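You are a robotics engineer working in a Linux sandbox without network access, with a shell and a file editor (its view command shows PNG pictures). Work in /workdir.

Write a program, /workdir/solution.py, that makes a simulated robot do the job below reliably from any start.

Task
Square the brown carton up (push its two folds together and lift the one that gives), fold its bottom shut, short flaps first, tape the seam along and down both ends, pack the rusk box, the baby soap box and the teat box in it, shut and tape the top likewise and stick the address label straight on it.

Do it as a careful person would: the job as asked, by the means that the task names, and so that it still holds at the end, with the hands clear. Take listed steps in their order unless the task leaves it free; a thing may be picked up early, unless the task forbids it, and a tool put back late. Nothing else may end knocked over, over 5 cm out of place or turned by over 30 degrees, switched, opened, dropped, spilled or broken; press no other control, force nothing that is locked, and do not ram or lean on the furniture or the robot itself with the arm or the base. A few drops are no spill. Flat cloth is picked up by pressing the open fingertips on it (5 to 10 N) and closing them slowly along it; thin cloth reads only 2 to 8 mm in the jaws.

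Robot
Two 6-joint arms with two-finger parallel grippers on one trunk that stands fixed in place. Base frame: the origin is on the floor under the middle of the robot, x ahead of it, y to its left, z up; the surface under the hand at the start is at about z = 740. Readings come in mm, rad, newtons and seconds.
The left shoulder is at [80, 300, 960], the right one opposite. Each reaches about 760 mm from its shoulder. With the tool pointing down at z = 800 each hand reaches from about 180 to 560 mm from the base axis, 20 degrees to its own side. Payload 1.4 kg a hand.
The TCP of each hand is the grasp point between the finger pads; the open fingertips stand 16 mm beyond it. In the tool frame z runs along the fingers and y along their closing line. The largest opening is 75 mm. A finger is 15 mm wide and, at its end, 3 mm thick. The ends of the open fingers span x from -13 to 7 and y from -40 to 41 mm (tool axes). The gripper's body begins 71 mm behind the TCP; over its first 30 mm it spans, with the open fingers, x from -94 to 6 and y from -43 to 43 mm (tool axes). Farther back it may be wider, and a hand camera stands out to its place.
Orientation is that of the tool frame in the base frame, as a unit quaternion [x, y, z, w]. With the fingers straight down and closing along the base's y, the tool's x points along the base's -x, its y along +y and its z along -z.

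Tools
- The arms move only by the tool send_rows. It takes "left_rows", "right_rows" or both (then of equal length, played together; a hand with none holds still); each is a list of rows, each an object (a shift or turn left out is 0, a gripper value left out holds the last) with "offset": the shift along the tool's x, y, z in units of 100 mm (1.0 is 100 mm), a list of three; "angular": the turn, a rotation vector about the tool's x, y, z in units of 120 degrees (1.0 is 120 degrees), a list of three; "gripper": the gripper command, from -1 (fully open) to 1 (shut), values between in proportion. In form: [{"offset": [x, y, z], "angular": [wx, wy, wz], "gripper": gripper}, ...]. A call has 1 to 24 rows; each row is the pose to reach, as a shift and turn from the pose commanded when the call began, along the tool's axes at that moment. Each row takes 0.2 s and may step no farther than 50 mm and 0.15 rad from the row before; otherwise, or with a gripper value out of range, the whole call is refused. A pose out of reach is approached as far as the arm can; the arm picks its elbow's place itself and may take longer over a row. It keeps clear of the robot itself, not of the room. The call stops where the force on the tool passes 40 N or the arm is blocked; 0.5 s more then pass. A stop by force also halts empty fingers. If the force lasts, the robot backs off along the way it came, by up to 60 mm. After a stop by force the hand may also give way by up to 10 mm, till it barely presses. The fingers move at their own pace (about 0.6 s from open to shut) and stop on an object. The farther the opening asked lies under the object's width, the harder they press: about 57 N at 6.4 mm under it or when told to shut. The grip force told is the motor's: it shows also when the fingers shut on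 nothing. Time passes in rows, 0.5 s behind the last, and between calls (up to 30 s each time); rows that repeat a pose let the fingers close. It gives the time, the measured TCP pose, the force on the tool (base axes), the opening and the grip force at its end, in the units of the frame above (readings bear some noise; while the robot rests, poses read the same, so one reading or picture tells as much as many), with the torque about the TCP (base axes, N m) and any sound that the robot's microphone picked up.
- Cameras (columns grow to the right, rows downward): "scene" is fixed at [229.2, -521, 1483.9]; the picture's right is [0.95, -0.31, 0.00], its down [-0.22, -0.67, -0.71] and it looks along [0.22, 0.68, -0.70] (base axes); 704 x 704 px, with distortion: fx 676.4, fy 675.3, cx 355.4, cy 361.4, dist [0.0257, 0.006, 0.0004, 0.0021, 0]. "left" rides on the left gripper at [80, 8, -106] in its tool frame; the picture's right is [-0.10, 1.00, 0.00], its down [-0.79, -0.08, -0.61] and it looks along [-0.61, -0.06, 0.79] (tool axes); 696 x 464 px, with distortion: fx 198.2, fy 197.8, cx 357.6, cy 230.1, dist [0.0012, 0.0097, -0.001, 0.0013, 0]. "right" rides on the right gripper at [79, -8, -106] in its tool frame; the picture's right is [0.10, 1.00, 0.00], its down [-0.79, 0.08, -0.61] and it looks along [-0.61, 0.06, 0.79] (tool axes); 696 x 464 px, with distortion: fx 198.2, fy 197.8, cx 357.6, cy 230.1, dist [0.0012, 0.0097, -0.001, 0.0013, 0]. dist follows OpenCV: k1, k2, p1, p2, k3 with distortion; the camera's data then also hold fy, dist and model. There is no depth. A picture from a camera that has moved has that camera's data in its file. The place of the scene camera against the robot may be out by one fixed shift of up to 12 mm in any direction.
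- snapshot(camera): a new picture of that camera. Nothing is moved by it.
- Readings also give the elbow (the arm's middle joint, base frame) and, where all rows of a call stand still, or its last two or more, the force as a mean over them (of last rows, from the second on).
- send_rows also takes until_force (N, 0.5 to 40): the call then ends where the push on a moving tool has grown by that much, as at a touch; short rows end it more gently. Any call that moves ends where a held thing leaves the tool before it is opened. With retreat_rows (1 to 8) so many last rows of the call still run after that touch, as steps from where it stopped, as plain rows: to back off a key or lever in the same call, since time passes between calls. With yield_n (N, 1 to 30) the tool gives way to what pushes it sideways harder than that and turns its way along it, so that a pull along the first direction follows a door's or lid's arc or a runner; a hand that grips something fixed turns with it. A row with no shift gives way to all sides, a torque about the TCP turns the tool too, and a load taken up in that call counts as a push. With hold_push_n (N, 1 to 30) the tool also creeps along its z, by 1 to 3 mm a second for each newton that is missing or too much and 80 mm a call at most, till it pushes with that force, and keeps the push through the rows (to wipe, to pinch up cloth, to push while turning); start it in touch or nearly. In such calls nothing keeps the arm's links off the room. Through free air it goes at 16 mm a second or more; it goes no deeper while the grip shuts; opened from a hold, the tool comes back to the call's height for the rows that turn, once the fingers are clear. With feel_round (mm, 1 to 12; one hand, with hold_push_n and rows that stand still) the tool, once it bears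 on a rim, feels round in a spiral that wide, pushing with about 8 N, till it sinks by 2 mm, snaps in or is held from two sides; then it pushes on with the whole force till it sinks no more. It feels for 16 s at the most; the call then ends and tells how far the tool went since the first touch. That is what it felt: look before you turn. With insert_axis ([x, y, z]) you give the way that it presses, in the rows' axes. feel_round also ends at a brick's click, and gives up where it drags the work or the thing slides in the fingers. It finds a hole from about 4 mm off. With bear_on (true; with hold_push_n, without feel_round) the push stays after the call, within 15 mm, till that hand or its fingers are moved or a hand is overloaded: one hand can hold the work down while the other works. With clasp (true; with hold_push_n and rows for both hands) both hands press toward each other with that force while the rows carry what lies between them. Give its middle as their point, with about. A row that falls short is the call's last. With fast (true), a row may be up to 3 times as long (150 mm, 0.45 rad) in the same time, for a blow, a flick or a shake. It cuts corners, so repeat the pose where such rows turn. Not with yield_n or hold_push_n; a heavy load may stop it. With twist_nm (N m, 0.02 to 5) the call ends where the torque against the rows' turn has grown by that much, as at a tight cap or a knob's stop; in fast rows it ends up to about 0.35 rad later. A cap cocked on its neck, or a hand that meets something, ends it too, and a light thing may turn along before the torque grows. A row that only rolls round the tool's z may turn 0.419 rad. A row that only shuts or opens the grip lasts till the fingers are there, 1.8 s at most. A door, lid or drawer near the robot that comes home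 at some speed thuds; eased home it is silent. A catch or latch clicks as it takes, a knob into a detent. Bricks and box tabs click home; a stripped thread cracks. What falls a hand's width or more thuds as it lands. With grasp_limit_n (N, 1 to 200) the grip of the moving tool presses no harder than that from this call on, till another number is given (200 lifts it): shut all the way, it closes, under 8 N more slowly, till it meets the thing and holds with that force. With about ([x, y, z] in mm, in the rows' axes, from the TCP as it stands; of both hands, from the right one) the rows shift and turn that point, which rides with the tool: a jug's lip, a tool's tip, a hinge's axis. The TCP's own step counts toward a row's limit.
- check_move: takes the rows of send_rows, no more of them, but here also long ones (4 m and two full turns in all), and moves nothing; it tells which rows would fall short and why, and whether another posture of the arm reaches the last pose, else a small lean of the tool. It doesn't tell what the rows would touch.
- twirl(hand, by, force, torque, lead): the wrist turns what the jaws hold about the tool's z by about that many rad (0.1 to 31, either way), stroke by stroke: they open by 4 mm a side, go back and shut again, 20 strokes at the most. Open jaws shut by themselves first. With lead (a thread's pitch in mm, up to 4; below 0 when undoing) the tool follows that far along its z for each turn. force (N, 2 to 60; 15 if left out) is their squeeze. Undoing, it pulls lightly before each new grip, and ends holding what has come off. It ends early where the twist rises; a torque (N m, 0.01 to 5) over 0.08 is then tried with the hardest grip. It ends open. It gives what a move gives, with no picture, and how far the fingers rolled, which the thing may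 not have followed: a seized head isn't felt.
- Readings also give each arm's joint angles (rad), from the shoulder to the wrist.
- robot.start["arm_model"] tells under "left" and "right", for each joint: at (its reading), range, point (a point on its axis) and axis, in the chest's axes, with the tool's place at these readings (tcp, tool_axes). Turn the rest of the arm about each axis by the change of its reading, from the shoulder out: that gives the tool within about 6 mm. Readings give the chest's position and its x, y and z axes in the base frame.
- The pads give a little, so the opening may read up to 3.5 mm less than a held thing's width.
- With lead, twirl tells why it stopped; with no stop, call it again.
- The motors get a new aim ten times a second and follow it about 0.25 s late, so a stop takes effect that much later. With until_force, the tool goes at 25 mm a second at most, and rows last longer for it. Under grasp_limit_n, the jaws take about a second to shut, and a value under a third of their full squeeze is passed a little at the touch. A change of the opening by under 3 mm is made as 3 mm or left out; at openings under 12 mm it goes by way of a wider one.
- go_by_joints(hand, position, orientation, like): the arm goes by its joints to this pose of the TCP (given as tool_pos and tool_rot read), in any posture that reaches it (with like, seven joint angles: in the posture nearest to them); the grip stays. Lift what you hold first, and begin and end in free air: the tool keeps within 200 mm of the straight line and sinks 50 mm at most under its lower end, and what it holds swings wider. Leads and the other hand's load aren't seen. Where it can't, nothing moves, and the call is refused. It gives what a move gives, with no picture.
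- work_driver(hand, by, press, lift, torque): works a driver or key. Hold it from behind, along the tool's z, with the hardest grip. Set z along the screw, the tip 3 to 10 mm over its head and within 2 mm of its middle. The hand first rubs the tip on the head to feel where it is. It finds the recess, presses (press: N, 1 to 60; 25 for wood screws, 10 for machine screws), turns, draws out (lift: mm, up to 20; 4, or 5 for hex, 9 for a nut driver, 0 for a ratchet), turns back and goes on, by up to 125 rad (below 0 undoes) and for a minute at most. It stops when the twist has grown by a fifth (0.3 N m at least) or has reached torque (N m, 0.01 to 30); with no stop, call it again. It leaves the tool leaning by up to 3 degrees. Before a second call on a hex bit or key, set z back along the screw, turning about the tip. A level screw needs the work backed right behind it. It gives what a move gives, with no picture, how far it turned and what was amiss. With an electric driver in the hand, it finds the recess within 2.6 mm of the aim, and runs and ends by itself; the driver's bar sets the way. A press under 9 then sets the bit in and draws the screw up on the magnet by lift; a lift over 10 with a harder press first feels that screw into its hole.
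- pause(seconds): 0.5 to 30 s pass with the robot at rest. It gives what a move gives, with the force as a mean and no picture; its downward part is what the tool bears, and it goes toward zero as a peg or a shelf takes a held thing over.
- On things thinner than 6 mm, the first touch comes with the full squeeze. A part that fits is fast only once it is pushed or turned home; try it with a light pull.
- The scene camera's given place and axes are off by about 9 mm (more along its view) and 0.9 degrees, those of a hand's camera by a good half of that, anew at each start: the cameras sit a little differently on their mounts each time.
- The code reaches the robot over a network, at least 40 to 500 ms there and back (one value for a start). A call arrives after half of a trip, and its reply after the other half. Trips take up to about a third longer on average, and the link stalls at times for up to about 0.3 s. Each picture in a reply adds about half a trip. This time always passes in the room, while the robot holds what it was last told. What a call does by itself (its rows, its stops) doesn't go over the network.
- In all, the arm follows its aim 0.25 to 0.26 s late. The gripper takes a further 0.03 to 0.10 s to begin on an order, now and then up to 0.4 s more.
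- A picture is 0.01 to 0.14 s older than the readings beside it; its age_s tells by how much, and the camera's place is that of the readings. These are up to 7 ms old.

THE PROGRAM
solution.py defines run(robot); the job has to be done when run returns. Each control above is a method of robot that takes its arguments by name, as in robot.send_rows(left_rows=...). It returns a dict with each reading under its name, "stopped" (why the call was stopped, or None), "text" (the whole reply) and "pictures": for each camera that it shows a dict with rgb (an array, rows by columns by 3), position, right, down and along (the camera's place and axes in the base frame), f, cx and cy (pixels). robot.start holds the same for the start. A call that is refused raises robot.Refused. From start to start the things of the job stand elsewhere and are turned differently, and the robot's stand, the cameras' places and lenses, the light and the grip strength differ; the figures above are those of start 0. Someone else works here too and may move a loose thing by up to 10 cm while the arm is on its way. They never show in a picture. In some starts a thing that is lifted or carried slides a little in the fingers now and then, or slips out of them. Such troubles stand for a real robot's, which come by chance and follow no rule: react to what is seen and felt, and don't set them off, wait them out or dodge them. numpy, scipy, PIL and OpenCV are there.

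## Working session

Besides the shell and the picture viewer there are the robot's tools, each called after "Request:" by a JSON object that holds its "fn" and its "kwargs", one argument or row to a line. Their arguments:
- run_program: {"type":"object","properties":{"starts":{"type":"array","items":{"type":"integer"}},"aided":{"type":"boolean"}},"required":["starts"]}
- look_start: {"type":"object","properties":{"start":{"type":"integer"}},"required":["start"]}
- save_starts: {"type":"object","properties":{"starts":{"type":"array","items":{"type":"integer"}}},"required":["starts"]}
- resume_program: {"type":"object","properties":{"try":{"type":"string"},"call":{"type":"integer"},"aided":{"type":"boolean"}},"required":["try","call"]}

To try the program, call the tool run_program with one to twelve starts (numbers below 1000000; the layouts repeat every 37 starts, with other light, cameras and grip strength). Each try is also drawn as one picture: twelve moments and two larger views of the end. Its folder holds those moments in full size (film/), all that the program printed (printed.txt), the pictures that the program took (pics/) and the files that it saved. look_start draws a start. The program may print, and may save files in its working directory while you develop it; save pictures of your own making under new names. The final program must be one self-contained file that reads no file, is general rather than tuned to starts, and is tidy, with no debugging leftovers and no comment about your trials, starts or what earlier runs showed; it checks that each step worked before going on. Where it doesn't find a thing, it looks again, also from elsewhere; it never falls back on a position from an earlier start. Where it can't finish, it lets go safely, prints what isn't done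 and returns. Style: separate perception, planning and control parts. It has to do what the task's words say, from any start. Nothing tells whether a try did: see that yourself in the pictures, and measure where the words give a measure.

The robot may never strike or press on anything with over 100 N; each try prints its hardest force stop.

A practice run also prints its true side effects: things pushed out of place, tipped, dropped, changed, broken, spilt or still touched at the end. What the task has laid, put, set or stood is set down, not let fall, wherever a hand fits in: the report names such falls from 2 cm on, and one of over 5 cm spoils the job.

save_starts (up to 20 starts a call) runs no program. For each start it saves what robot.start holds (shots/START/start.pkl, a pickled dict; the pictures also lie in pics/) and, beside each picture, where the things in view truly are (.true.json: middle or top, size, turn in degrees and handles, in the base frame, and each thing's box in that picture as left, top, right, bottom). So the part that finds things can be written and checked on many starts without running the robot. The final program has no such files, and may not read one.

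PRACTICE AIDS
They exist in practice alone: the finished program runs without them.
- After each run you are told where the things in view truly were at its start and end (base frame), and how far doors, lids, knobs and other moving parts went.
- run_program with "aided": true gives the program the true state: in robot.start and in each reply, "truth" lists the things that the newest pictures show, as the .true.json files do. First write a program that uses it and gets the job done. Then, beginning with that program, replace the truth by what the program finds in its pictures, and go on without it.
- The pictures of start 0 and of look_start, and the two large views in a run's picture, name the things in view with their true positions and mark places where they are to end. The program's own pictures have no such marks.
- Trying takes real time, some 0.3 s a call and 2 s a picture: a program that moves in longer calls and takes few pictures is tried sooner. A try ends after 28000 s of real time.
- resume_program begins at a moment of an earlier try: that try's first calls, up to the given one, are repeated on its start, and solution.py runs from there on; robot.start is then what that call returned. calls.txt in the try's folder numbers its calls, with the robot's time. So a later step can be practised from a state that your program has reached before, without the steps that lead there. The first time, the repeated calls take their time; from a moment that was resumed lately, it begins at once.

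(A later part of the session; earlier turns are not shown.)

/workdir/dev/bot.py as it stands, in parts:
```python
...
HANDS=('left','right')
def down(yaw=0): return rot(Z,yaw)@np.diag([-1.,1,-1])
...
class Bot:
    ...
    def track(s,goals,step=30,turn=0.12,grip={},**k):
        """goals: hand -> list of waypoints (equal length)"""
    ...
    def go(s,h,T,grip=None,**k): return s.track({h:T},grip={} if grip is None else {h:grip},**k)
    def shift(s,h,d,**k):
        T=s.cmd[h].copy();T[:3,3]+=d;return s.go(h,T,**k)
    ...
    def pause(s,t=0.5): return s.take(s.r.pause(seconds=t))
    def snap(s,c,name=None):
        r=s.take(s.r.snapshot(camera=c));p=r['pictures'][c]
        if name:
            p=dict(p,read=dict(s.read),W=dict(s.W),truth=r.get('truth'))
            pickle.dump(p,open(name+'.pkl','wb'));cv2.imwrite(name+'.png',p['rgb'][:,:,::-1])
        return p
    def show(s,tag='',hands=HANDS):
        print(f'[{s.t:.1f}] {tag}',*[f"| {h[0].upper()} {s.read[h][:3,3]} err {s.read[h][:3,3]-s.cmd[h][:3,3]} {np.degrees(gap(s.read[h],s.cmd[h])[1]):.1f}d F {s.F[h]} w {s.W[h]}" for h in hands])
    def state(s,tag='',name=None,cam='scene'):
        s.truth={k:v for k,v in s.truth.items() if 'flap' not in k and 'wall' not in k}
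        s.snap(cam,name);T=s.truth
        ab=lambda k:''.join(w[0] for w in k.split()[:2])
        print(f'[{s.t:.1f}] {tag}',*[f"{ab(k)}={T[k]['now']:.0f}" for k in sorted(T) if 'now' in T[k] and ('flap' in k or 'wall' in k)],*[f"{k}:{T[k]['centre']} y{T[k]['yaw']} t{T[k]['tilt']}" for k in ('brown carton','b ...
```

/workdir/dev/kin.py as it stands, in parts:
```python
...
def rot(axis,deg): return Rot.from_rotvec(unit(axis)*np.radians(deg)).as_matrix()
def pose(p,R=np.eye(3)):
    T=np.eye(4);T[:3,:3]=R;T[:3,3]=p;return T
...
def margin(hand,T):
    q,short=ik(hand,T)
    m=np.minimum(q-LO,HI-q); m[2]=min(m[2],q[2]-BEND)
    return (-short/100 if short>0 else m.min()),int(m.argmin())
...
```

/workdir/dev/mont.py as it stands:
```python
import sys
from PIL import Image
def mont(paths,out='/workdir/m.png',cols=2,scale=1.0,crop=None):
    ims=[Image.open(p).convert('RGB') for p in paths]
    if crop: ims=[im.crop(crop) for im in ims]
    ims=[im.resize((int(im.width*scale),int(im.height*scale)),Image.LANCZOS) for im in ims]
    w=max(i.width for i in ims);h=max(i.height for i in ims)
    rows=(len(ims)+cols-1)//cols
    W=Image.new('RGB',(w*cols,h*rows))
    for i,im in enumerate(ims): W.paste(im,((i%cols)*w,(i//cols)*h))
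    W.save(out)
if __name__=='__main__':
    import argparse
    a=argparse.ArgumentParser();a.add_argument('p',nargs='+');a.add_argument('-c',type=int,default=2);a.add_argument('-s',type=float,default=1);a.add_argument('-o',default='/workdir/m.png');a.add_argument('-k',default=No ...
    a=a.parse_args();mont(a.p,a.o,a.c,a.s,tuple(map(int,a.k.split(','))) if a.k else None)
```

```bash
cd /workdir; cat >> dev/bot.py <<'E'
def tip(p,R): return pose(np.array(p,float)-16*R[:,2],R)
import builtins
def logto(name='log.txt'):
    f=open(name,'w');p=builtins.print
    builtins.print=lambda *a,**k:(p(*a,file=f),f.flush())
E
cat > dev/last.sh <<'E'
#!/bin/bash
d=$(ls -d /workdir/runs/*/ | sort -V | tail -1); cd $d; echo $d; cat log.txt; cat printed.txt | tail -8
if [ $# -gt 0 ]; then python3 /workdir/dev/mont.py "$@"; fi
E
chmod +x dev/last.sh
cat > solution.py <<'E'
import sys; sys.path.insert(0,'/workdir/dev')
from bot import *
def run(robot):
    logto();b=Bot(robot)
    RL=rot(X,-20)@down(0); RR=rot(X,25)@down(0)
    x=386;yl=65;yr=-305
    b.track({'left':tip((x,yl+15,830),RL),'right':tip((x,yr-15,830),RR)},grip={'left':0,'right':0})
    b.track({'left':tip((x,yl+15,760),RL),'right':tip((x,yr-15,760),RR)})
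    b.track({'left':tip((x,yl+15,743),RL),'right':tip((x,yr-15,740),RR)},step=5)
    for d in (6,2,-2,-6):
        b.track({'left':tip((x,yl+max(d,2),743),RL),'right':tip((x,yr-d,740),RR)},step=3); b.show(d); b.state()
    for a in (5,10,20,30,45,60,75,90):
        A=np.radians(a);r=140
        b.go('right',tip((x,yr+150-r*np.cos(A),740+r*np.sin(A)),RR),step=5);b.show(a);b.state('',f's{a:03d}')
    b.shift('right',[0,-60,30]);b.state('free','s200');b.pause(5);b.state('free')
E
```

```text
(no output)
```

Request:
{"fn": "run_program", "kwargs": {
  "starts": [6],
  "aided": true
}}

```text
start 6: the program ran to its end; ended at 45 s after 31 calls; force stops 0; side effects: none; picture: runs/008_start6/film.png
truly, at the start (base frame, mm): brown carton middle [386.0, -45.0, 742.0], turned -90.0 degrees; rusk box middle [286.0, 178.0, 760.0], turned -86.0 degrees; brown carton inside top [341.0, -45.0, 818.0], turned -90.0 degrees; baby soap box middle [391.0, 177.0, 756.0], turned -88.0 degrees; teat box middle [388.0, 361.0, 760.0], turned -171.0 degrees; address label middle [520.0, 190.0, 815.0], turned -90.0 degrees; brown carton left bottom flap middle [301.0, -10.0, 748.0], turned to 0.0 degrees (shut 90.0, open 0.0); brown carton front bottom flap middle [297.0, -45.0, 742.0], turned to 0.0 degrees (shut 90.0, open 0.0); brown carton left wall middle [386.0, -10.0, 748.0], turned to 2.0 degrees (shut 90.0, open 0.0); brown carton back bottom flap middle [297.0, -195.0, 751.0], turned to 0.0 degrees (shut 90.0, open 0.0); brown carton back wall middle [386.0, -195.0, 751.0], turned to 178.0 degrees (shut 90.0, open 0.0); brown carton left top flap middle [471.0, -10.0, 748.0], turned to 0.0 degrees (shut 90.0, open 0.0); brown carton right bottom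 flap middle [301.0, -230.0, 744.0], turned to -0.0 degrees (shut 90.0, open 0.0); brown carton front top flap middle [475.0, -45.0, 742.0], turned to 0.0 degrees (shut 90.0, open 0.0); brown carton right wall middle [386.0, -230.0, 744.0], turned to 2.0 degrees (shut 90.0, open 0.0); label feeder middle [546.0, 190.0, 777.0], turned -90.0 degrees
truly, at the end (base frame, mm): brown carton middle [384.0, -22.0, 742.0], turned -91.0 degrees; rusk box middle [286.0, 178.0, 760.0], turned -86.0 degrees; brown carton inside top [340.0, -21.0, 819.0], turned -91.0 degrees; baby soap box middle [391.0, 177.0, 756.0], turned -88.0 degrees; teat box middle [388.0, 361.0, 760.0], turned -171.0 degrees; address label middle [520.0, 190.0, 815.0], turned -90.0 degrees; brown carton left wall middle [385.0, 13.0, 748.0], turned to 2.0 degrees (shut 90.0, open 0.0); brown carton left top flap middle [470.0, 11.0, 748.0], turned to 0.2 degrees (shut 90.0, open 0.0); brown carton left bottom flap middle [300.0, 15.0, 748.0], turned to 0.2 degrees (shut 90.0, open 0.0); brown carton front top flap middle [473.0, -24.0, 742.0], turned to -0.0 degrees (shut 90.0, open 0.0); brown carton front bottom flap middle [295.0, -20.0, 742.0], turned to -0.0 degrees (shut 90.0, open 0.0); label feeder middle [546.0, 190.0, 777.0], turned -90.0 degrees; brown carton right wall middle [380.0, -207.0, 744.0], turned to 2.0 degrees (shut 90.0, open 0.0); blue tape gun middle [414.0, -451.0, 769.0], turned -6.0 degrees; brown carton back wall middle [381.0, -172.0, 751.0], turned to 178.0 degrees (shut 90.0, open 0.0); brown carton right top flap middle [465.0, -209.0, 744.0], turned to 0.0 degrees (shut 90.0, open 0.0)
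truly, parts that move: brown carton left bottom flap turns from 90 (shut) to 0 (open) degrees: 0 at the start, 0 to 0.2 on the way, 0.2 at the end; brown carton front bottom flap turns from 90 (shut) to 0 (open) degrees: 0 at the start, 0 to 0 on the way, -0 at the end; brown carton left wall turns from 90 (shut) to 0 (open) degrees: 2 at the start, 2 to 2.1 on the way, 2 at the end; brown carton back bottom flap turns from 90 (shut) to 0 (open) degrees: 0 at the start, 0 to 0 on the way, 0 at the end; brown carton back wall turns from 90 (shut) to 0 (open) degrees: 178 at the start, 177.9 to 178 on the way, 178 at the end; brown carton left top flap turns from 90 (shut) to 0 (open) degrees: 0 at the start, 0 to 0.2 on the way, 0.2 at the end; brown carton right bottom flap turns from 90 (shut) to 0 (open) degrees: -0 at the start, -0 to -0 on the way, 0 at the end; brown carton front top flap turns from 90 (shut) to 0 (open) degrees: 0 at the start, 0 to 0 on the way, -0 at the end
```

```bash
/workdir/dev/last.sh s010.png s030.png s060.png s075.png s090.png s200.png -c 3 -s 0.8 -k 150,100,704,680
```

```text
/workdir/runs/008_start6/
[7.9] 6 | L [387.   77.2 758.5] err [1.  0.7 0.5] 0.5d F [-4.4  2.5  1.9] w 0.0 | R [ 385.1 -323.1  755. ] err [-0.9 -5.3  0.5] 0.9d F [ 3.8 -5.9  2.5] w 0.0
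[7.9]  bt=0 bw=178 fb=0 ft=0 lb=0 lt=0 lw=2 rb=-0 rw=2 brown carton:[386.0, -45.0, 742.0] y-90.0 t0 blue tape gun:[414.0, -451.0, 769.0] y-6.0 t0
[9.8] 2 | L [386.7  74.8 758.3] err [0.7 2.3 0.3] 0.7d F [-4.5  2.3  2.3] w 0.0 | R [ 385.3 -321.5  755. ] err [-0.7 -7.7  0.5] 1.6d F [ 4.  -7.6  3.9] w 0.0
[9.8]  bb=0 bt=0 bw=178 fb=0 ft=0 lb=0 lt=0 lw=2 rb=-0 brown carton:[386.0, -45.0, 742.0] y-90.0 t0 blue tape gun:[414.0, -451.0, 769.0] y-6.0 t0
[11.7] -2 | L [386.7  74.7 758.3] err [0.7 2.2 0.3] 0.6d F [-5.   2.8  1.3] w 0.0 | R [ 385.2 -313.7  754.9] err [-0.8 -3.9  0.4] 0.8d F [ 3.2 -5.6  2.5] w 0.0
[11.7]  bb=0 bt=0 bw=178 fb=0 ft=0 lb=0 lt=0 lw=2 rb=-0 brown carton:[386.0, -45.0, 742.0] y-90.0 t0 blue tape gun:[414.0, -451.0, 769.0] y-6.0 t0
[13.6] -6 | L [386.8  74.6 758.3] err [0.8 2.1 0.3] 0.6d F [-4.7  2.6  2.3] w 0.0 | R [ 385.3 -312.2  755.1] err [-0.7 -6.4  0.6] 1.3d F [ 3.7 -7.   3.2] w 0.0
[13.6]  bb=0 bt=0 bw=178 fb=0 ft=0 lb=0 lt=0 lw=2 rb=-0 brown carton:[386.0, -45.0, 742.0] y-90.0 t0 blue tape gun:[414.0, -451.0, 769.0] y-6.0 t0
[15.6] 5 | L [386.7  74.6 758.3] err [0.7 2.1 0.3] 0.6d F [-3.9  2.8  2.4] w 0.0 | R [ 386.5 -306.5  763.7] err [ 0.5 -5.3 -3. ] 1.2d F [ 0.1 -2.2 -3.6] w 0.0
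[15.6]  bb=0 bt=0 bw=178 fb=0 ft=0 lb=0 lt=0 lw=2 rb=-0 brown carton:[387.0, -38.0, 743.0] y-90.0 t1 blue tape gun:[414.0, -451.0, 769.0] y-6.0 t0
[17.8] 10 | L [386.7  74.6 758.3] err [0.7 2.1 0.3] 0.6d F [-4.   3.8  3.6] w 0.0 | R [ 387.1 -305.6  775.4] err [ 1.1 -6.  -3.4] 1.7d F [ 1.7 -3.7 -2.7] w 0.0
[17.8]  bb=0 bt=0 bw=178 fb=0 ft=0 lb=0 lt=0 lw=2 rb=-0 brown carton:[387.0, -38.0, 746.0] y-90.0 t2 blue tape gun:[414.0, -451.0, 769.0] y-6.0 t0
[20.3] 20 | L [386.7  74.7 758.3] err [0.7 2.2 0.3] 0.7d F [-4.9  2.9  3.8] w 0.0 | R [ 387.9 -302.9  798.2] err [ 1.9 -9.6 -4.2] 2.7d F [-3.5 -3.  -1.3] w 0.0
[20.3]  bb=0 bt=0 bw=178 fb=0 ft=0 lb=0 lt=0 lw=2 rb=-0 rw=2 brown carton:[387.0, -38.0, 753.0] y-90.0 t6 blue tape gun:[414.0, -451.0, 769.0] y-6.0 t0
[22.8] 30 | L [386.7  75.1 758.3] err [0.7 2.6 0.3] 0.7d F [-3.8  4.4  3.2] w 0.0 | R [ 387.9 -298.4  818. ] err [  1.9 -15.4  -6.5] 4.1d F [ 2.4 -7.1 -3.8] w 0.0
[22.8]  bb=0 bt=0 bw=178 fb=0 ft=0 lb=0 lt=0 lw=2 rb=-0 rw=2 brown carton:[387.0, -37.0, 759.0] y-90.0 t9 blue tape gun:[414.0, -451.0, 769.0] y-6.0 t0
[25.9] 45 | L [386.6  76.6 758.4] err [0.6 4.1 0.4] 0.9d F [-0.7  4.6  4.1] w 0.0 | R [ 387.5 -288.   845.1] err [  1.5 -27.2  -8.4] 7.7d F [  1.5 -12.8   0.9] w 0.0
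[25.9]  bb=0 bt=0 bw=178 fb=0 ft=0 lb=0 lt=0 lw=2 rb=-0 rw=2 brown carton:[387.0, -33.0, 767.0] y-90.0 t13 blue tape gun:[414.0, -451.0, 769.0] y-6.0 t0
[29.1] 60 | L [386.2  78.9 758.4] err [0.2 6.4 0.4] 1.5d F [1.6 4.8 4.8] w 0.0 | R [ 386.6 -275.6  865. ] err [  0.6 -43.8 -10.7] 12.9d F [  2.5 -19.1   2.6] w 0.0
[29.1]  bb=0 bt=0 bw=178 fb=0 ft=0 lb=0 lt=0 lw=2 rb=-0 rw=2 brown carton:[387.0, -29.0, 773.0] y-90.0 t16 blue tape gun:[414.0, -451.0, 769.0] y-6.0 t0
[32.2] 75 | L [385.9  83.3 757.8] err [-0.1 10.8 -0.2] 2.8d F [2.9 7.4 6.9] w 0.0 | R [ 384.  -261.9  877.5] err [ -2.  -63.9 -12.2] 18.4d F [ -0.5 -25.5   6.1] w 0.0
[32.2]  bt=0 bw=178 fb=0 ft=-0 lb=0 lt=0 lw=2 rb=-0 rt=-0 rw=2 brown carton:[386.0, -23.0, 776.0] y-91.0 t18 blue tape gun:[414.0, -451.0, 769.0] y-6.0 t0
STOP stopped in row 8 (right hand): the arm was blocked; the commanded pose is now the measured one
[35.3] 90 | L [386.6  91.5 758.1] err [ 0.6 19.   0.1] 4.8d F [0.8 2.7 3.8] w 0.0 | R [ 380.9 -257.3  882.3] err [0. 0. 0.] 0.0d F [ 0.2 -0.3  2.3] w 0.0
[35.3]  bt=0 bw=178 fb=-0 ft=-0 lb=0 lt=0 lw=2 rb=0 rt=0 rw=2 brown carton:[384.0, -22.0, 742.0] y-91.0 t0 blue tape gun:[414.0, -451.0, 769.0] y-6.0 t0
[37.4] free bw=178 fb=-0 ft=-0 lb=0 lt=0 lw=2 rt=0 rw=2 brown carton:[384.0, -22.0, 742.0] y-91.0 t0 blue tape gun:[414.0, -451.0, 769.0] y-6.0 t0
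[43.9] free bw=178 fb=-0 ft=-0 lb=0 lt=0 lw=2 rt=0 rw=2 brown carton:[384.0, -22.0, 742.0] y-91.0 t0 blue tape gun:[414.0, -451.0, 769.0] y-6.0 t0
```

View /workdir/m.png

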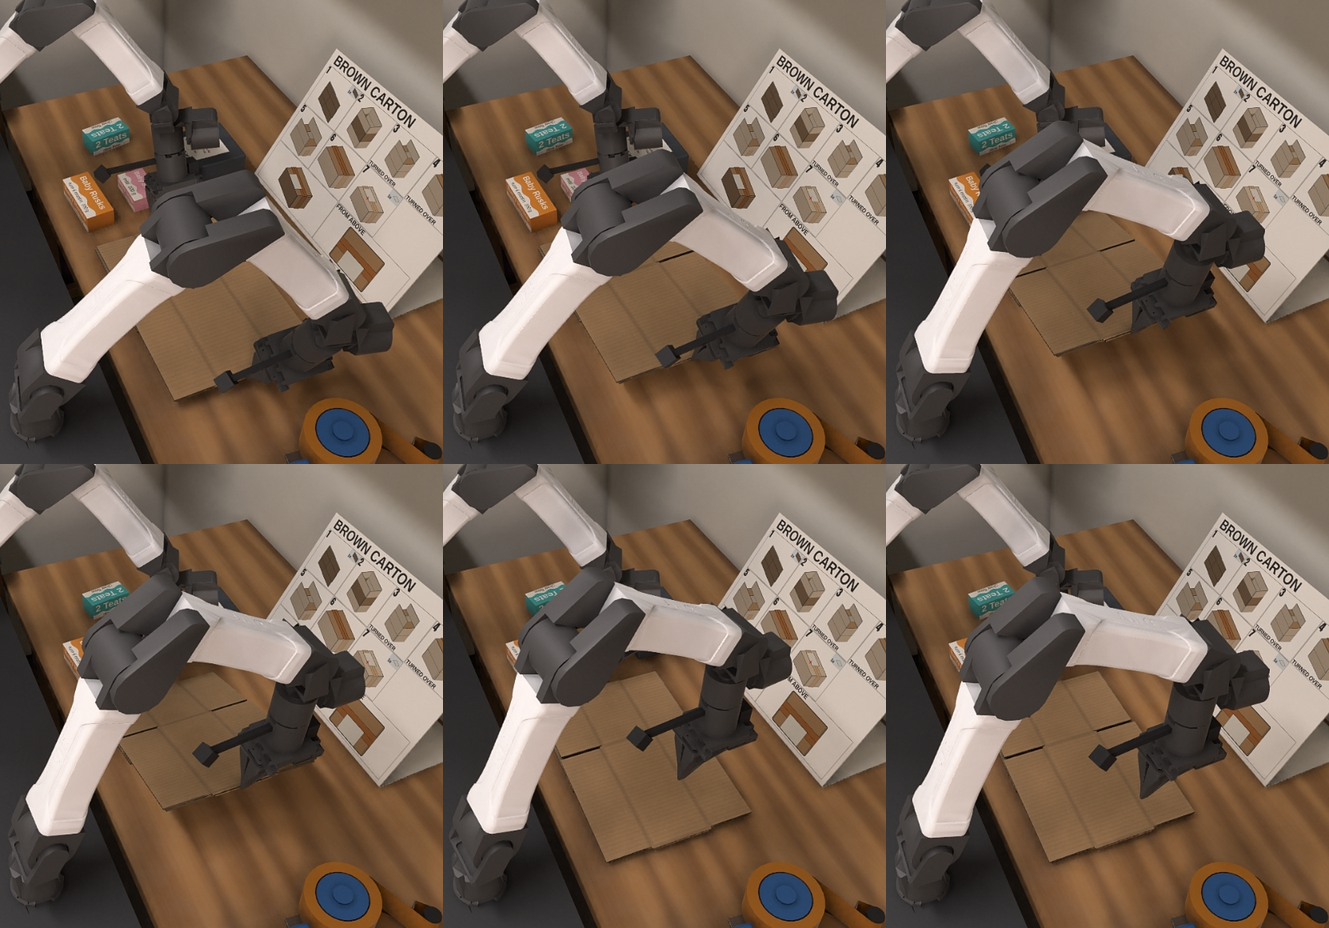

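```bash
cd /workdir; cat > solution.py <<'E'
import sys; sys.path.insert(0,'/workdir/dev')
from bot import *
def run(robot):
    logto();b=Bot(robot)
    x=386;yl=65;yr=-305
    # right camera low, looking at the fold from the robot's side
    b.track({'right':tip((x,yr-15,830),down(0))},grip={'right':75})
    for i,(p,R) in enumerate([((345,yr,770),rot(Y,-40)@down(0)),((310,yr+170,775),rot(Y,-45)@down(0)),((x,yr+30,775),rot(X,45)@down(90))]):
        T=tip(p,R);print(margin('right',T))
        if margin('right',T)[0]>0:
            b.go('right',[tip(np.add(p,[0,0,60]),R),T]);b.snap('right',f'a{i}');b.shift('right',[0,0,60])
E
```

```text
(no output)
```

```bash
cd /workdir/runs/007_start6; python3 /workdir/dev/mont.py r0.png l0.png -c 2 -s 2.5 -k 200,0,520,300
```

```text
(no output)
```

View /workdir/m.png

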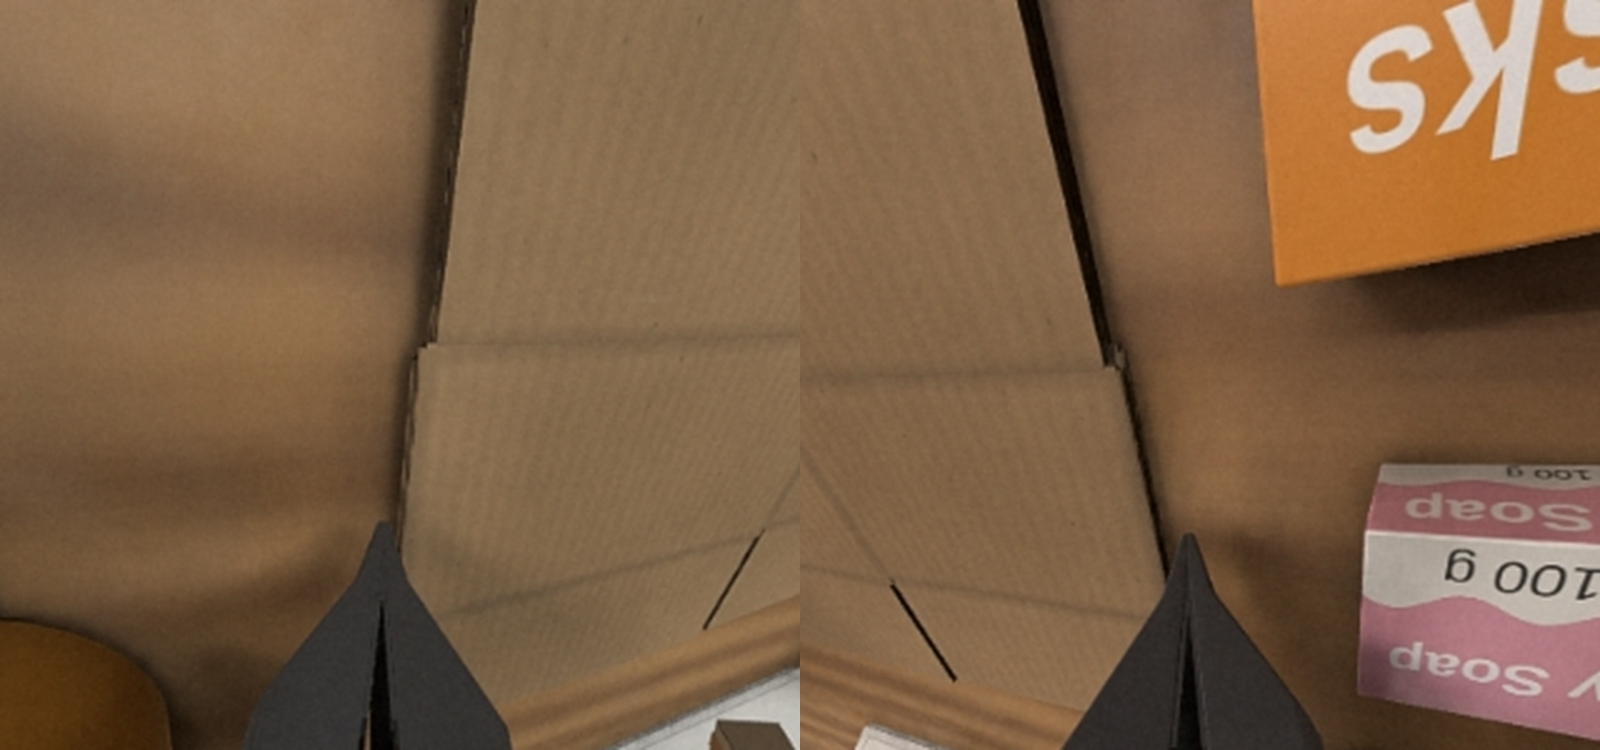

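Request:
{"fn": "run_program", "kwargs": {
  "starts": [6],
  "aided": true
}}

```text
start 6: the program ran to its end; ended at 18 s after 10 calls; force stops 0; side effects: none; picture: runs/009_start6/film.png
truly, at the start (base frame, mm): brown carton middle [386.0, -45.0, 742.0], turned -90.0 degrees; rusk box middle [286.0, 178.0, 760.0], turned -86.0 degrees; brown carton inside top [341.0, -45.0, 818.0], turned -90.0 degrees; baby soap box middle [391.0, 177.0, 756.0], turned -88.0 degrees; teat box middle [388.0, 361.0, 760.0], turned -171.0 degrees; address label middle [520.0, 190.0, 815.0], turned -90.0 degrees; brown carton left bottom flap middle [301.0, -10.0, 748.0], turned to 0.0 degrees (shut 90.0, open 0.0); brown carton front bottom flap middle [297.0, -45.0, 742.0], turned to 0.0 degrees (shut 90.0, open 0.0); brown carton left wall middle [386.0, -10.0, 748.0], turned to 2.0 degrees (shut 90.0, open 0.0); brown carton back bottom flap middle [297.0, -195.0, 751.0], turned to 0.0 degrees (shut 90.0, open 0.0); brown carton back wall middle [386.0, -195.0, 751.0], turned to 178.0 degrees (shut 90.0, open 0.0); brown carton left top flap middle [471.0, -10.0, 748.0], turned to 0.0 degrees (shut 90.0, open 0.0); brown carton right bottom flap middle [301.0, -230.0, 744.0], turned to -0.0 degrees (shut 90.0, open 0.0); brown carton front top flap middle [475.0, -45.0, 742.0], turned to 0.0 degrees (shut 90.0, open 0.0); brown carton right wall middle [386.0, -230.0, 744.0], turned to 2.0 degrees (shut 90.0, open 0.0); label feeder middle [546.0, 190.0, 777.0], turned -90.0 degrees
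truly, at the end (base frame, mm): brown carton middle [386.0, -45.0, 742.0], turned -90.0 degrees; rusk box middle [286.0, 178.0, 760.0], turned -86.0 degrees; brown carton inside top [341.0, -45.0, 818.0], turned -90.0 degrees; baby soap box middle [391.0, 177.0, 756.0], turned -88.0 degrees; teat box middle [388.0, 361.0, 760.0], turned -171.0 degrees; address label middle [520.0, 190.0, 815.0], turned -90.0 degrees; brown carton right wall middle [386.0, -230.0, 744.0], turned to 2.0 degrees (shut 90.0, open 0.0); blue tape gun middle [414.0, -451.0, 769.0], turned -6.0 degrees; brown carton right top flap middle [471.0, -230.0, 744.0], turned to -0.0 degrees (shut 90.0, open 0.0); brown carton back wall middle [386.0, -195.0, 751.0], turned to 178.0 degrees (shut 90.0, open 0.0); brown carton right bottom flap middle [301.0, -230.0, 744.0], turned to -0.0 degrees (shut 90.0, open 0.0); brown carton back top flap middle [475.0, -195.0, 751.0], turned to 0.0 degrees (shut 90.0, open 0.0); brown carton back bottom flap middle [297.0, -195.0, 751.0], turned to 0.0 degrees (shut 90.0, open 0.0); label feeder middle [546.0, 190.0, 777.0], turned -90.0 degrees; brown carton front top flap middle [475.0, -45.0, 742.0], turned to 0.0 degrees (shut 90.0, open 0.0); brown carton front bottom flap middle [297.0, -45.0, 742.0], turned to 0.0 degrees (shut 90.0, open 0.0)
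truly, parts that move: brown carton left bottom flap turns from 90 (shut) to 0 (open) degrees: 0 at the start, 0 to 0 on the way, 0 at the end; brown carton front bottom flap turns from 90 (shut) to 0 (open) degrees: 0 at the start, 0 to 0 on the way, 0 at the end; brown carton left wall turns from 90 (shut) to 0 (open) degrees: 2 at the start, 2 to 2 on the way, 2 at the end; brown carton back bottom flap turns from 90 (shut) to 0 (open) degrees: 0 at the start, 0 to 0 on the way, 0 at the end; brown carton back wall turns from 90 (shut) to 0 (open) degrees: 178 at the start, 178 to 178 on the way, 178 at the end; brown carton left top flap turns from 90 (shut) to 0 (open) degrees: 0 at the start, 0 to 0 on the way, 0 at the end; brown carton right bottom flap turns from 90 (shut) to 0 (open) degrees: -0 at the start, -0 to -0 on the way, -0 at the end; brown carton front top flap turns from 90 (shut) to 0 (open) degrees: 0 at the start, 0 to 0 on the way, 0 at the end
```

```bash
/workdir/dev/last.sh a0.png a1.png -c 1 -s 2 -k 0,60,696,300; cd /workdir; python3 -c "
import cv2,numpy as np
a=cv2.imread('m.png');cv2.imwrite('m.png',(255*(a/255.)**0.6).astype(np.uint8))"
```

```text
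/workdir/runs/009_start6/
(np.float64(0.2130973858498173), 2)
(np.float64(0.3290992841745486), 2)
(np.float64(0.1823323538605517), 5)
```

View /workdir/m.png

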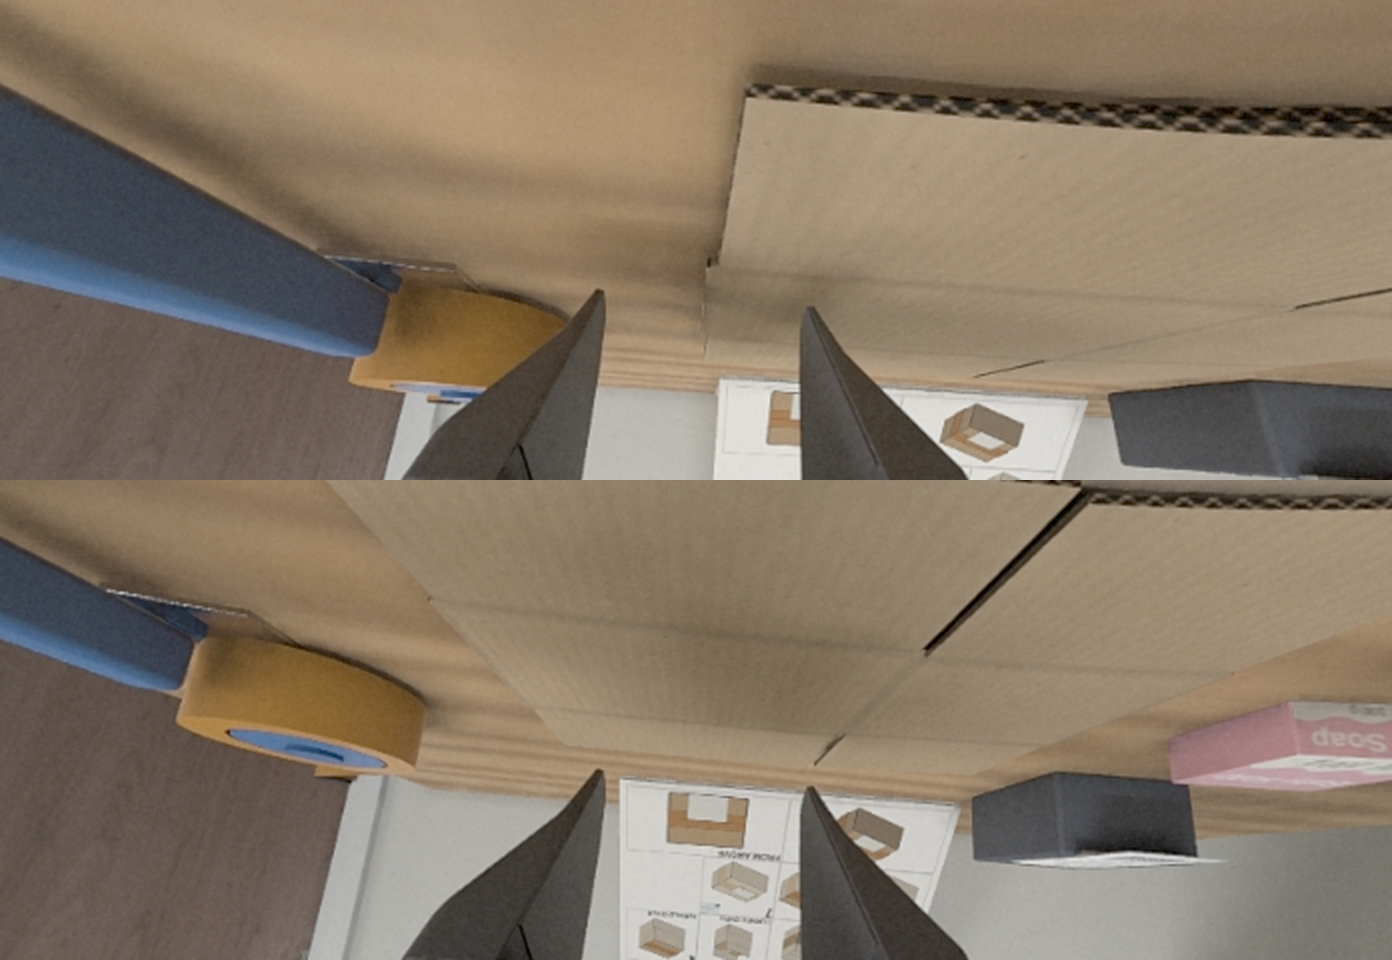

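```bash
cd /workdir; cat >> dev/bot.py <<'E'
def tipof(T): return T[:3,3]+16*T[:3,2]
def brief(b,tag='',hands=HANDS,keys=('wall',)):
    T={t['name'].replace('brown carton ',''):t for t in (b.last.get('truth') or [])}
    ab=lambda k:''.join(w[0] for w in k.split()[:2])
    c=T.get('brown carton')
    print(f'[{b.t:.0f}] {tag}',*[f"| {h[0].upper()} tip{tipof(b.read[h])} e{tipof(b.read[h])-tipof(b.cmd[h])} F{b.F[h]}" for h in hands],'|',*[f"{ab(k)}={T[k]['now']:.1f}" for k in sorted(T) if any(w in k for w in keys)],(f"{c['centre']} y{c['yaw']} t{c['tilt']}" if c else ''))
E
cat > solution.py <<'E'
import sys; sys.path.insert(0,'/workdir/dev')
from bot import *
def run(robot):
    logto();b=Bot(robot)
    RL=rot(X,-35)@down(0)
    x=386;yl=65;yr=-305
    b.track({'left':tip((x,yl+10,830),RL),'right':tip((x,yr-15,830),down(0))},grip={'left':0,'right':0})
    b.go('left',tip((x,yl+8,760),RL));b.go('left',tip((x,yl+8,744),RL),step=5);b.go('left',tip((x,yl+1,742),RL),step=5)
    for tilt,z in ((45,748),(45,751),(45,745),(0,745),(-15,745),(11,743)):
        RR=rot(X,tilt)@down(0)
        dy=b.truth['brown carton']['centre'][1]+45
        b.go('right',tip((x,yr+dy-15,775),RR));b.go('right',tip((x,yr+dy-12,z),RR),step=8);b.snap('right')
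        brief(b,f'--- {tilt} {z}')
        for d in (0,12,24,36):
            b.track({'right':tip((x,yr+dy+d,z),RR),'left':tip((x,yl+1-d/3,742),RL)},step=4);brief(b,d)
        b.go('right',tip((x,yr+dy+36,z+12),RR),step=4);brief(b,'lift')
        if b.truth['right wall']['now']>3: break
        b.go('right',tip((x,yr+dy+36,z),RR),step=4)
        b.track({'right':tip((x,yr+dy-12,z),RR),'left':tip((x,yl+1,742),RL)},step=8)
E
```

```text
(no output)
```

Request:
{"fn": "run_program", "kwargs": {
  "starts": [6],
  "aided": true
}}

```text
start 6: the program ran to its end; ended at 102 s after 64 calls; force stops 5, the hardest at 50 N; side effects: none; picture: runs/010_start6/film.png
truly, at the start (base frame, mm): brown carton middle [386.0, -45.0, 742.0], turned -90.0 degrees; rusk box middle [286.0, 178.0, 760.0], turned -86.0 degrees; brown carton inside top [341.0, -45.0, 818.0], turned -90.0 degrees; baby soap box middle [391.0, 177.0, 756.0], turned -88.0 degrees; teat box middle [388.0, 361.0, 760.0], turned -171.0 degrees; address label middle [520.0, 190.0, 815.0], turned -90.0 degrees; brown carton left bottom flap middle [301.0, -10.0, 748.0], turned to 0.0 degrees (shut 90.0, open 0.0); brown carton front bottom flap middle [297.0, -45.0, 742.0], turned to 0.0 degrees (shut 90.0, open 0.0); brown carton left wall middle [386.0, -10.0, 748.0], turned to 2.0 degrees (shut 90.0, open 0.0); brown carton back bottom flap middle [297.0, -195.0, 751.0], turned to 0.0 degrees (shut 90.0, open 0.0); brown carton back wall middle [386.0, -195.0, 751.0], turned to 178.0 degrees (shut 90.0, open 0.0); brown carton left top flap middle [471.0, -10.0, 748.0], turned to 0.0 degrees (shut 90.0, open 0.0); brown carton right bottom flap middle [301.0, -230.0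, 744.0], turned to -0.0 degrees (shut 90.0, open 0.0); brown carton front top flap middle [475.0, -45.0, 742.0], turned to 0.0 degrees (shut 90.0, open 0.0); brown carton right wall middle [386.0, -230.0, 744.0], turned to 2.0 degrees (shut 90.0, open 0.0); label feeder middle [546.0, 190.0, 777.0], turned -90.0 degrees
truly, at the end (base frame, mm): brown carton middle [385.0, -44.0, 742.0], turned -90.0 degrees; rusk box middle [286.0, 178.0, 760.0], turned -86.0 degrees; brown carton inside top [340.0, -45.0, 818.0], turned -90.0 degrees; baby soap box middle [391.0, 177.0, 756.0], turned -88.0 degrees; teat box middle [388.0, 361.0, 760.0], turned -171.0 degrees; address label middle [520.0, 190.0, 815.0], turned -90.0 degrees; brown carton left wall middle [384.0, -9.0, 748.0], turned to 2.0 degrees (shut 90.0, open 0.0); brown carton right wall middle [386.0, -230.0, 744.0], turned to 2.0 degrees (shut 90.0, open 0.0); brown carton left top flap middle [469.0, -8.0, 748.0], turned to 0.0 degrees (shut 90.0, open 0.0); brown carton left bottom flap middle [299.0, -10.0, 748.0], turned to 0.0 degrees (shut 90.0, open 0.0); brown carton right bottom flap middle [301.0, -230.0, 744.0], turned to 0.0 degrees (shut 90.0, open 0.0); brown carton back wall middle [386.0, -194.0, 751.0], turned to 178.0 degrees (shut 90.0, open 0.0); brown carton front top flap middle [473.0, -44.0, 742.0], turned to 0.0 degrees (shut 90.0, open 0.0); brown carton front bottom flap middle [296.0, -45.0, 742.0], turned to 0.1 degrees (shut 90.0, open 0.0); brown carton back bottom flap middle [297.0, -195.0, 751.0], turned to 0.0 degrees (shut 90.0, open 0.0); brown carton back top flap middle [475.0, -193.0, 751.0], turned to 0.0 degrees (shut 90.0, open 0.0)
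truly, parts that move: brown carton left bottom flap turns from 90 (shut) to 0 (open) degrees: 0 at the start, 0 to 0 on the way, 0 at the end; brown carton front bottom flap turns from 90 (shut) to 0 (open) degrees: 0 at the start, 0 to 0.1 on the way, 0.1 at the end; brown carton left wall turns from 90 (shut) to 0 (open) degrees: 2 at the start, 2 to 2 on the way, 2 at the end; brown carton back bottom flap turns from 90 (shut) to 0 (open) degrees: 0 at the start, 0 to 0 on the way, 0 at the end; brown carton back wall turns from 90 (shut) to 0 (open) degrees: 178 at the start, 178 to 178 on the way, 178 at the end; brown carton left top flap turns from 90 (shut) to 0 (open) degrees: 0 at the start, 0 to 0 on the way, 0 at the end; brown carton right bottom flap turns from 90 (shut) to 0 (open) degrees: -0 at the start, -0 to -0 on the way, 0 at the end; brown carton front top flap turns from 90 (shut) to 0 (open) degrees: 0 at the start, 0 to 0 on the way, 0 at the end
```

```bash
/workdir/dev/last.sh
```

```text
/workdir/runs/010_start6/
STOP stopped in row 4 (left hand): the force on the tool passed its limit at 43 N (the readings are from after the stop); the commanded pose is now the measured one
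STOP stopped in row 5 (left hand): the force on the tool passed its limit at 48 N (the readings are from after the stop); the commanded pose is now the measured one
[13] --- 45 748 | L tip[388.3  73.5 761.5] e[ 0.5 -0.2  0.3] F[0.9 1.4 8.2] | R tip[ 385.6 -316.9  759.1] e[-0.4  0.1 11.1] F[-6.2  2.6 11.8] | bw=178.0 lw=2.0 rw=2.0 [386.0, -45.0, 742.0] y-90.0 t0
STOP stopped in row 6 (left hand): the force on the tool passed its limit at 47 N (the readings are from after the stop); the commanded pose is now the measured one
[16] 0 | L tip[387.8  73.8 760.4] e[0. 0. 0.] F[-7.7  3.2 16.6] | R tip[ 387.9 -310.4  760.4] e[0. 0. 0.] F[-3.5  2.3  3.1] | bw=178.0 lw=2.0 rw=2.0 [386.0, -45.0, 742.0] y-90.0 t0
STOP stopped in row 5 (left hand): the force on the tool passed its limit at 50 N (the readings are from after the stop); the commanded pose is now the measured one
[18] 12 | L tip[388.5  73.4 759.8] e[0. 0. 0.] F[-4.6  3.7 17. ] | R tip[ 389.1 -300.9  761.1] e[0. 0. 0.] F[-4.7  2.9  3.9] | bw=178.0 lw=2.0 rw=2.0 [386.0, -45.0, 742.0] y-90.0 t0
STOP stopped in row 6 (left hand): the force on the tool passed its limit at 45 N (the readings are from after the stop); the commanded pose is now the measured one
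[20] 24 | L tip[389.   73.7 759. ] e[0. 0. 0.] F[-6.7  2.2 16.2] | R tip[ 389.9 -289.7  760.9] e[0. 0. 0.] F[-4.6  1.4  3.7] | bw=178.0 lw=2.0 rw=2.0 [386.0, -45.0, 742.0] y-90.0 t0
[22] 36 | L tip[382.   62.8 743.7] e[-4.   8.8  1.7] F[-3.5 15.4 24.9] | R tip[ 386.7 -268.9  749.3] e[0.7 0.1 1.3] F[-1.   0.4  4. ] | bw=178.0 lw=2.0 rw=2.0 [386.0, -45.0, 746.0] y-90.0 t2
[24] lift | L tip[382.   62.8 743.6] e[-4.   8.8  1.6] F[-0.8 16.6 25.4] | R tip[ 385.9 -269.5  756.6] e[-0.1 -0.5 -3.4] F[ 5.3 -3.4 -4. ] | bw=178.0 lw=2.0 rw=2.0 [387.0, -45.0, 742.0] y-90.0 t0
[30] --- 45 751 | L tip[383.   64.6 744.2] e[-3.  -1.4  2.2] F[ 0.4  9.1 16.8] | R tip[ 385.7 -319.7  752.7] e[-0.3  0.3  1.7] F[-2.8  1.7  5.1] | bw=178.0 lw=2.0 rw=2.0 [387.0, -48.0, 742.0] y-90.0 t0
[32] 0 | L tip[383.   64.6 744.2] e[-3.  -1.4  2.2] F[ 1.6  8.5 17.4] | R tip[ 384.4 -308.8  748.7] e[-1.6 -0.8 -2.3] F[ 5.4 -3.8 -4.6] | bw=178.0 lw=2.0 rw=2.0 [387.0, -45.0, 742.0] y-90.0 t0
[34] 12 | L tip[382.4  63.9 744. ] e[-3.6  1.9  2. ] F[-1.  12.8 17.6] | R tip[ 385.4 -305.3  745.4] e[-0.6 -9.3 -5.6] F[  3.5 -11.2   1.7] | bw=178.0 lw=2.0 rw=2.0 [386.0, -44.0, 743.0] y-90.0 t1
[35] 24 | L tip[382.1  63.5 743.7] e[-3.9  5.5  1.7] F[ 0.5 17.  18.4] | R tip[ 386.  -301.3  741.6] e[ -0.  -17.3  -9.4] F[  1.3 -11.8   6.2] | bw=178.0 lw=2.0 rw=2.0 [386.0, -41.0, 746.0] y-90.0 t2
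[37] 36 | L tip[381.7  63.2 743.1] e[-4.3  9.2  1.1] F[ 2.2 19.6 22.5] | R tip[ 386.1 -298.8  740.3] e[  0.1 -26.8 -10.7] F[  2.5 -21.3  10.4] | bw=178.0 lw=2.0 rw=2.0 [386.0, -40.0, 745.0] y-90.0 t2
[38] lift | L tip[381.6  63.2 743.2] e[-4.4  9.2  1.2] F[ 1.  19.9 23.1] | R tip[ 389.1 -300.   741.7] e[  3.1 -28.  -21.3] F[  4.2 -15.   -4. ] | bw=178.0 lw=2.0 rw=2.0 [387.0, -41.0, 745.0] y-89.0 t2
[44] --- 45 745 | L tip[383.2  65.1 744.2] e[-2.8 -0.9  2.2] F[ 0.5  5.9 14.5] | R tip[ 383.7 -319.1  742.6] e[-2.3 -3.1 -2.4] F[-4.5  0.8  2. ] | bw=178.0 lw=2.0 rw=2.0 [386.0, -44.0, 742.0] y-90.0 t0
[47] 0 | L tip[383.2  65.1 744.2] e[-2.8 -0.9  2.2] F[ 0.2  6.7 14.1] | R tip[ 383.1 -306.4  741.2] e[-2.9 -2.4 -3.8] F[ 5.  -4.3 -2.2] | bw=178.0 lw=2.0 rw=2.0 [386.0, -44.0, 742.0] y-90.0 t0
[48] 12 | L tip[382.5  64.  743.8] e[-3.5  2.   1.8] F[ 0.6 13.3 15.9] | R tip[ 383.5 -303.2  740.4] e[ -2.5 -11.2  -4.6] F[ -0.9 -12.3   5.8] | bw=178.0 lw=2.0 rw=2.0 [387.0, -43.0, 742.0] y-90.0 t0
[50] 24 | L tip[382.3  63.8 743.4] e[-3.7  5.8  1.4] F[-1.7 15.2 20.2] | R tip[ 382.7 -301.   739.7] e[ -3.3 -21.   -5.3] F[  2.7 -20.3  10.8] | bw=178.0 lw=2.0 rw=2.0 [387.0, -43.0, 742.0] y-90.0 t0
[51] 36 | L tip[382.1  63.2 743.4] e[-3.9  9.2  1.4] F[-0.8 20.1 23.6] | R tip[ 381.2 -298.4  738. ] e[ -4.8 -30.4  -7. ] F[  1.4 -27.9  20.3] | bw=178.0 lw=2.0 rw=2.0 [387.0, -43.0, 742.0] y-90.0 t0
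[53] lift | L tip[382.   63.2 743.5] e[-4.   9.2  1.5] F[ 0.5 20.3 24.4] | R tip[ 383.4 -299.5  740.5] e[ -2.6 -31.5 -16.5] F[  1.7 -23.    8. ] | bw=178.0 lw=2.0 rw=2.0 [387.0, -43.0, 742.0] y-90.0 t0
[60] --- 0 745 | L tip[383.   64.8 744.5] e[-3.  -1.2  2.5] F[ 1.3  5.7 14.3] | R tip[ 384.7 -317.2  743.3] e[-1.3 -1.2 -1.7] F[-0.4  0.7  1.9] | bw=178.0 lw=2.0 rw=2.0 [388.0, -44.0, 742.0] y-90.0 t0
[62] 0 | L tip[383.   64.8 744.5] e[-3.  -1.2  2.5] F[ 0.1  6.4 14. ] | R tip[ 384.4 -306.7  742.6] e[-1.6 -2.7 -2.4] F[-3.9 -1.5  1.3] | bw=178.0 lw=2.0 rw=2.0 [388.0, -44.0, 742.0] y-90.0 t0
[64] 12 | L tip[382.4  64.1 744. ] e[-3.6  2.1  2. ] F[-0.8 12.3 18.7] | R tip[ 384.3 -305.   742.5] e[ -1.7 -13.   -2.5] F[ 0.8 -4.9  0.8] | bw=178.0 lw=2.0 rw=2.0 [388.0, -44.0, 742.0] y-90.0 t0
[65] 24 | L tip[382.1  63.7 744. ] e[-3.9  5.7  2. ] F[ 1.1 17.4 20.4] | R tip[ 385.1 -303.5  743.2] e[ -0.9 -23.5  -1.8] F[ -4.1 -10.3   1.7] | bw=178.0 lw=2.0 rw=2.0 [388.0, -43.0, 742.0] y-90.0 t0
[67] 36 | L tip[381.6  63.1 743.3] e[-4.4  9.1  1.3] F[ 1.3 20.7 21.3] | R tip[ 386.4 -301.8  744.6] e[  0.4 -33.8  -0.4] F[ -1.4 -13.3   0.2] | bw=178.0 lw=2.0 rw=2.0 [388.0, -42.0, 742.0] y-90.0 t0
[68] lift | L tip[381.6  63.  743.3] e[-4.4  9.   1.3] F[ 0.9 19.9 23.4] | R tip[ 386.3 -301.6  755.1] e[  0.3 -33.6  -1.9] F[  0.3 -12.7  -1.7] | bw=178.0 lw=2.0 rw=2.0 [387.0, -42.0, 745.0] y-90.0 t2
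[75] --- -15 745 | L tip[383.1  64.9 744.4] e[-2.9 -1.1  2.4] F[ 0.9  8.  14.8] | R tip[ 385.4 -316.9  744.1] e[-0.6 -0.9 -0.9] F[-0.8  0.5  2.2] | bw=178.0 lw=2.0 rw=2.0 [387.0, -44.0, 742.0] y-90.0 t0
[77] 0 | L tip[383.1  64.9 744.4] e[-2.9 -1.1  2.4] F[ 1.7  7.2 14.3] | R tip[ 386.  -308.1  743.4] e[-0.  -4.1 -1.6] F[-4.3 -3.3  1. ] | bw=178.0 lw=2.0 rw=2.0 [388.0, -44.0, 742.0] y-90.0 t0
[79] 12 | L tip[382.4  64.3 744.1] e[-3.6  2.3  2.1] F[-2.  12.1 17.5] | R tip[ 385.2 -305.6  744.7] e[ -0.8 -13.6  -0.3] F[-2.2 -7.2  1.4] | bw=178.0 lw=2.0 rw=2.0 [387.0, -43.0, 742.0] y-90.0 t0
[80] 24 | L tip[382.1  63.5 743.8] e[-3.9  5.5  1.8] F[ 1.1 16.3 19.9] | R tip[ 384.5 -303.9  748.8] e[ -1.5 -23.9   3.8] F[ -3.6 -11.6   1. ] | bw=178.0 lw=2.0 rw=2.0 [386.0, -43.0, 743.0] y-90.0 t1
[82] 36 | L tip[381.7  63.2 743.4] e[-4.3  9.2  1.4] F[ 2.4 19.1 23. ] | R tip[ 382.  -302.6  753.5] e[ -4.  -34.6   8.5] F[ -2.4 -15.4   2.2] | bw=178.0 lw=2.0 rw=2.0 [385.0, -42.0, 745.0] y-90.0 t2
[83] lift | L tip[381.7  63.2 743.5] e[-4.3  9.2  1.5] F[ 0.8 20.2 22.4] | R tip[ 381.1 -302.4  763. ] e[ -4.9 -34.4   6. ] F[  3.5 -12.9  -2.3] | bw=178.0 lw=2.0 rw=2.0 [384.0, -42.0, 747.0] y-90.0 t3
[90] --- 11 743 | L tip[383.2  64.8 744.4] e[-2.8 -1.2  2.4] F[ 1.5  7.3 14.6] | R tip[ 384.8 -318.6  741.5] e[-1.2 -2.6 -1.5] F[-3.3  0.1  3.1] | bw=178.0 lw=2.0 rw=2.0 [384.0, -44.0, 742.0] y-90.0 t0
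[92] 0 | L tip[383.2  64.8 744.4] e[-2.8 -1.2  2.4] F[ 1.6  7.3 14.7] | R tip[ 384.5 -307.6  740.1] e[-1.5 -3.6 -2.9] F[ 0.2 -0.3  0.3] | bw=178.0 lw=2.0 rw=2.0 [384.0, -44.0, 742.0] y-90.0 t0
[94] 12 | L tip[382.7  64.  744.2] e[-3.3  2.   2.2] F[ 2.9 11.6 16.4] | R tip[ 384.9 -304.6  739.7] e[ -1.1 -12.6  -3.3] F[ 4.1 -6.7 -1.6] | bw=178.0 lw=2.0 rw=2.0 [384.0, -44.0, 742.0] y-90.0 t0
[96] 24 | L tip[382.1  63.5 743.8] e[-3.9  5.5  1.8] F[ 1.1 17.  19.9] | R tip[ 384.6 -302.9  739.3] e[ -1.4 -22.9  -3.7] F[  2.6 -10.1   3.2] | bw=178.0 lw=2.0 rw=2.0 [384.0, -43.0, 742.0] y-90.0 t0
[97] 36 | L tip[381.7  63.  743.6] e[-4.3  9.   1.6] F[ 1.1 19.6 22.8] | R tip[ 384.9 -302.2  739.1] e[ -1.1 -34.2  -3.9] F[  1.7 -13.3   4.8] | bw=178.0 lw=2.0 rw=2.0 [384.0, -43.0, 742.0] y-90.0 t0
[98] lift | L tip[381.6  63.2 743.4] e[-4.4  9.2  1.4] F[ 1.5 19.  22.4] | R tip[ 385.8 -301.8  747.4] e[ -0.2 -33.8  -7.6] F[  1.2 -11.3  -4. ] | bw=178.0 lw=2.0 rw=2.0 [384.0, -43.0, 744.0] y-90.0 t1
```

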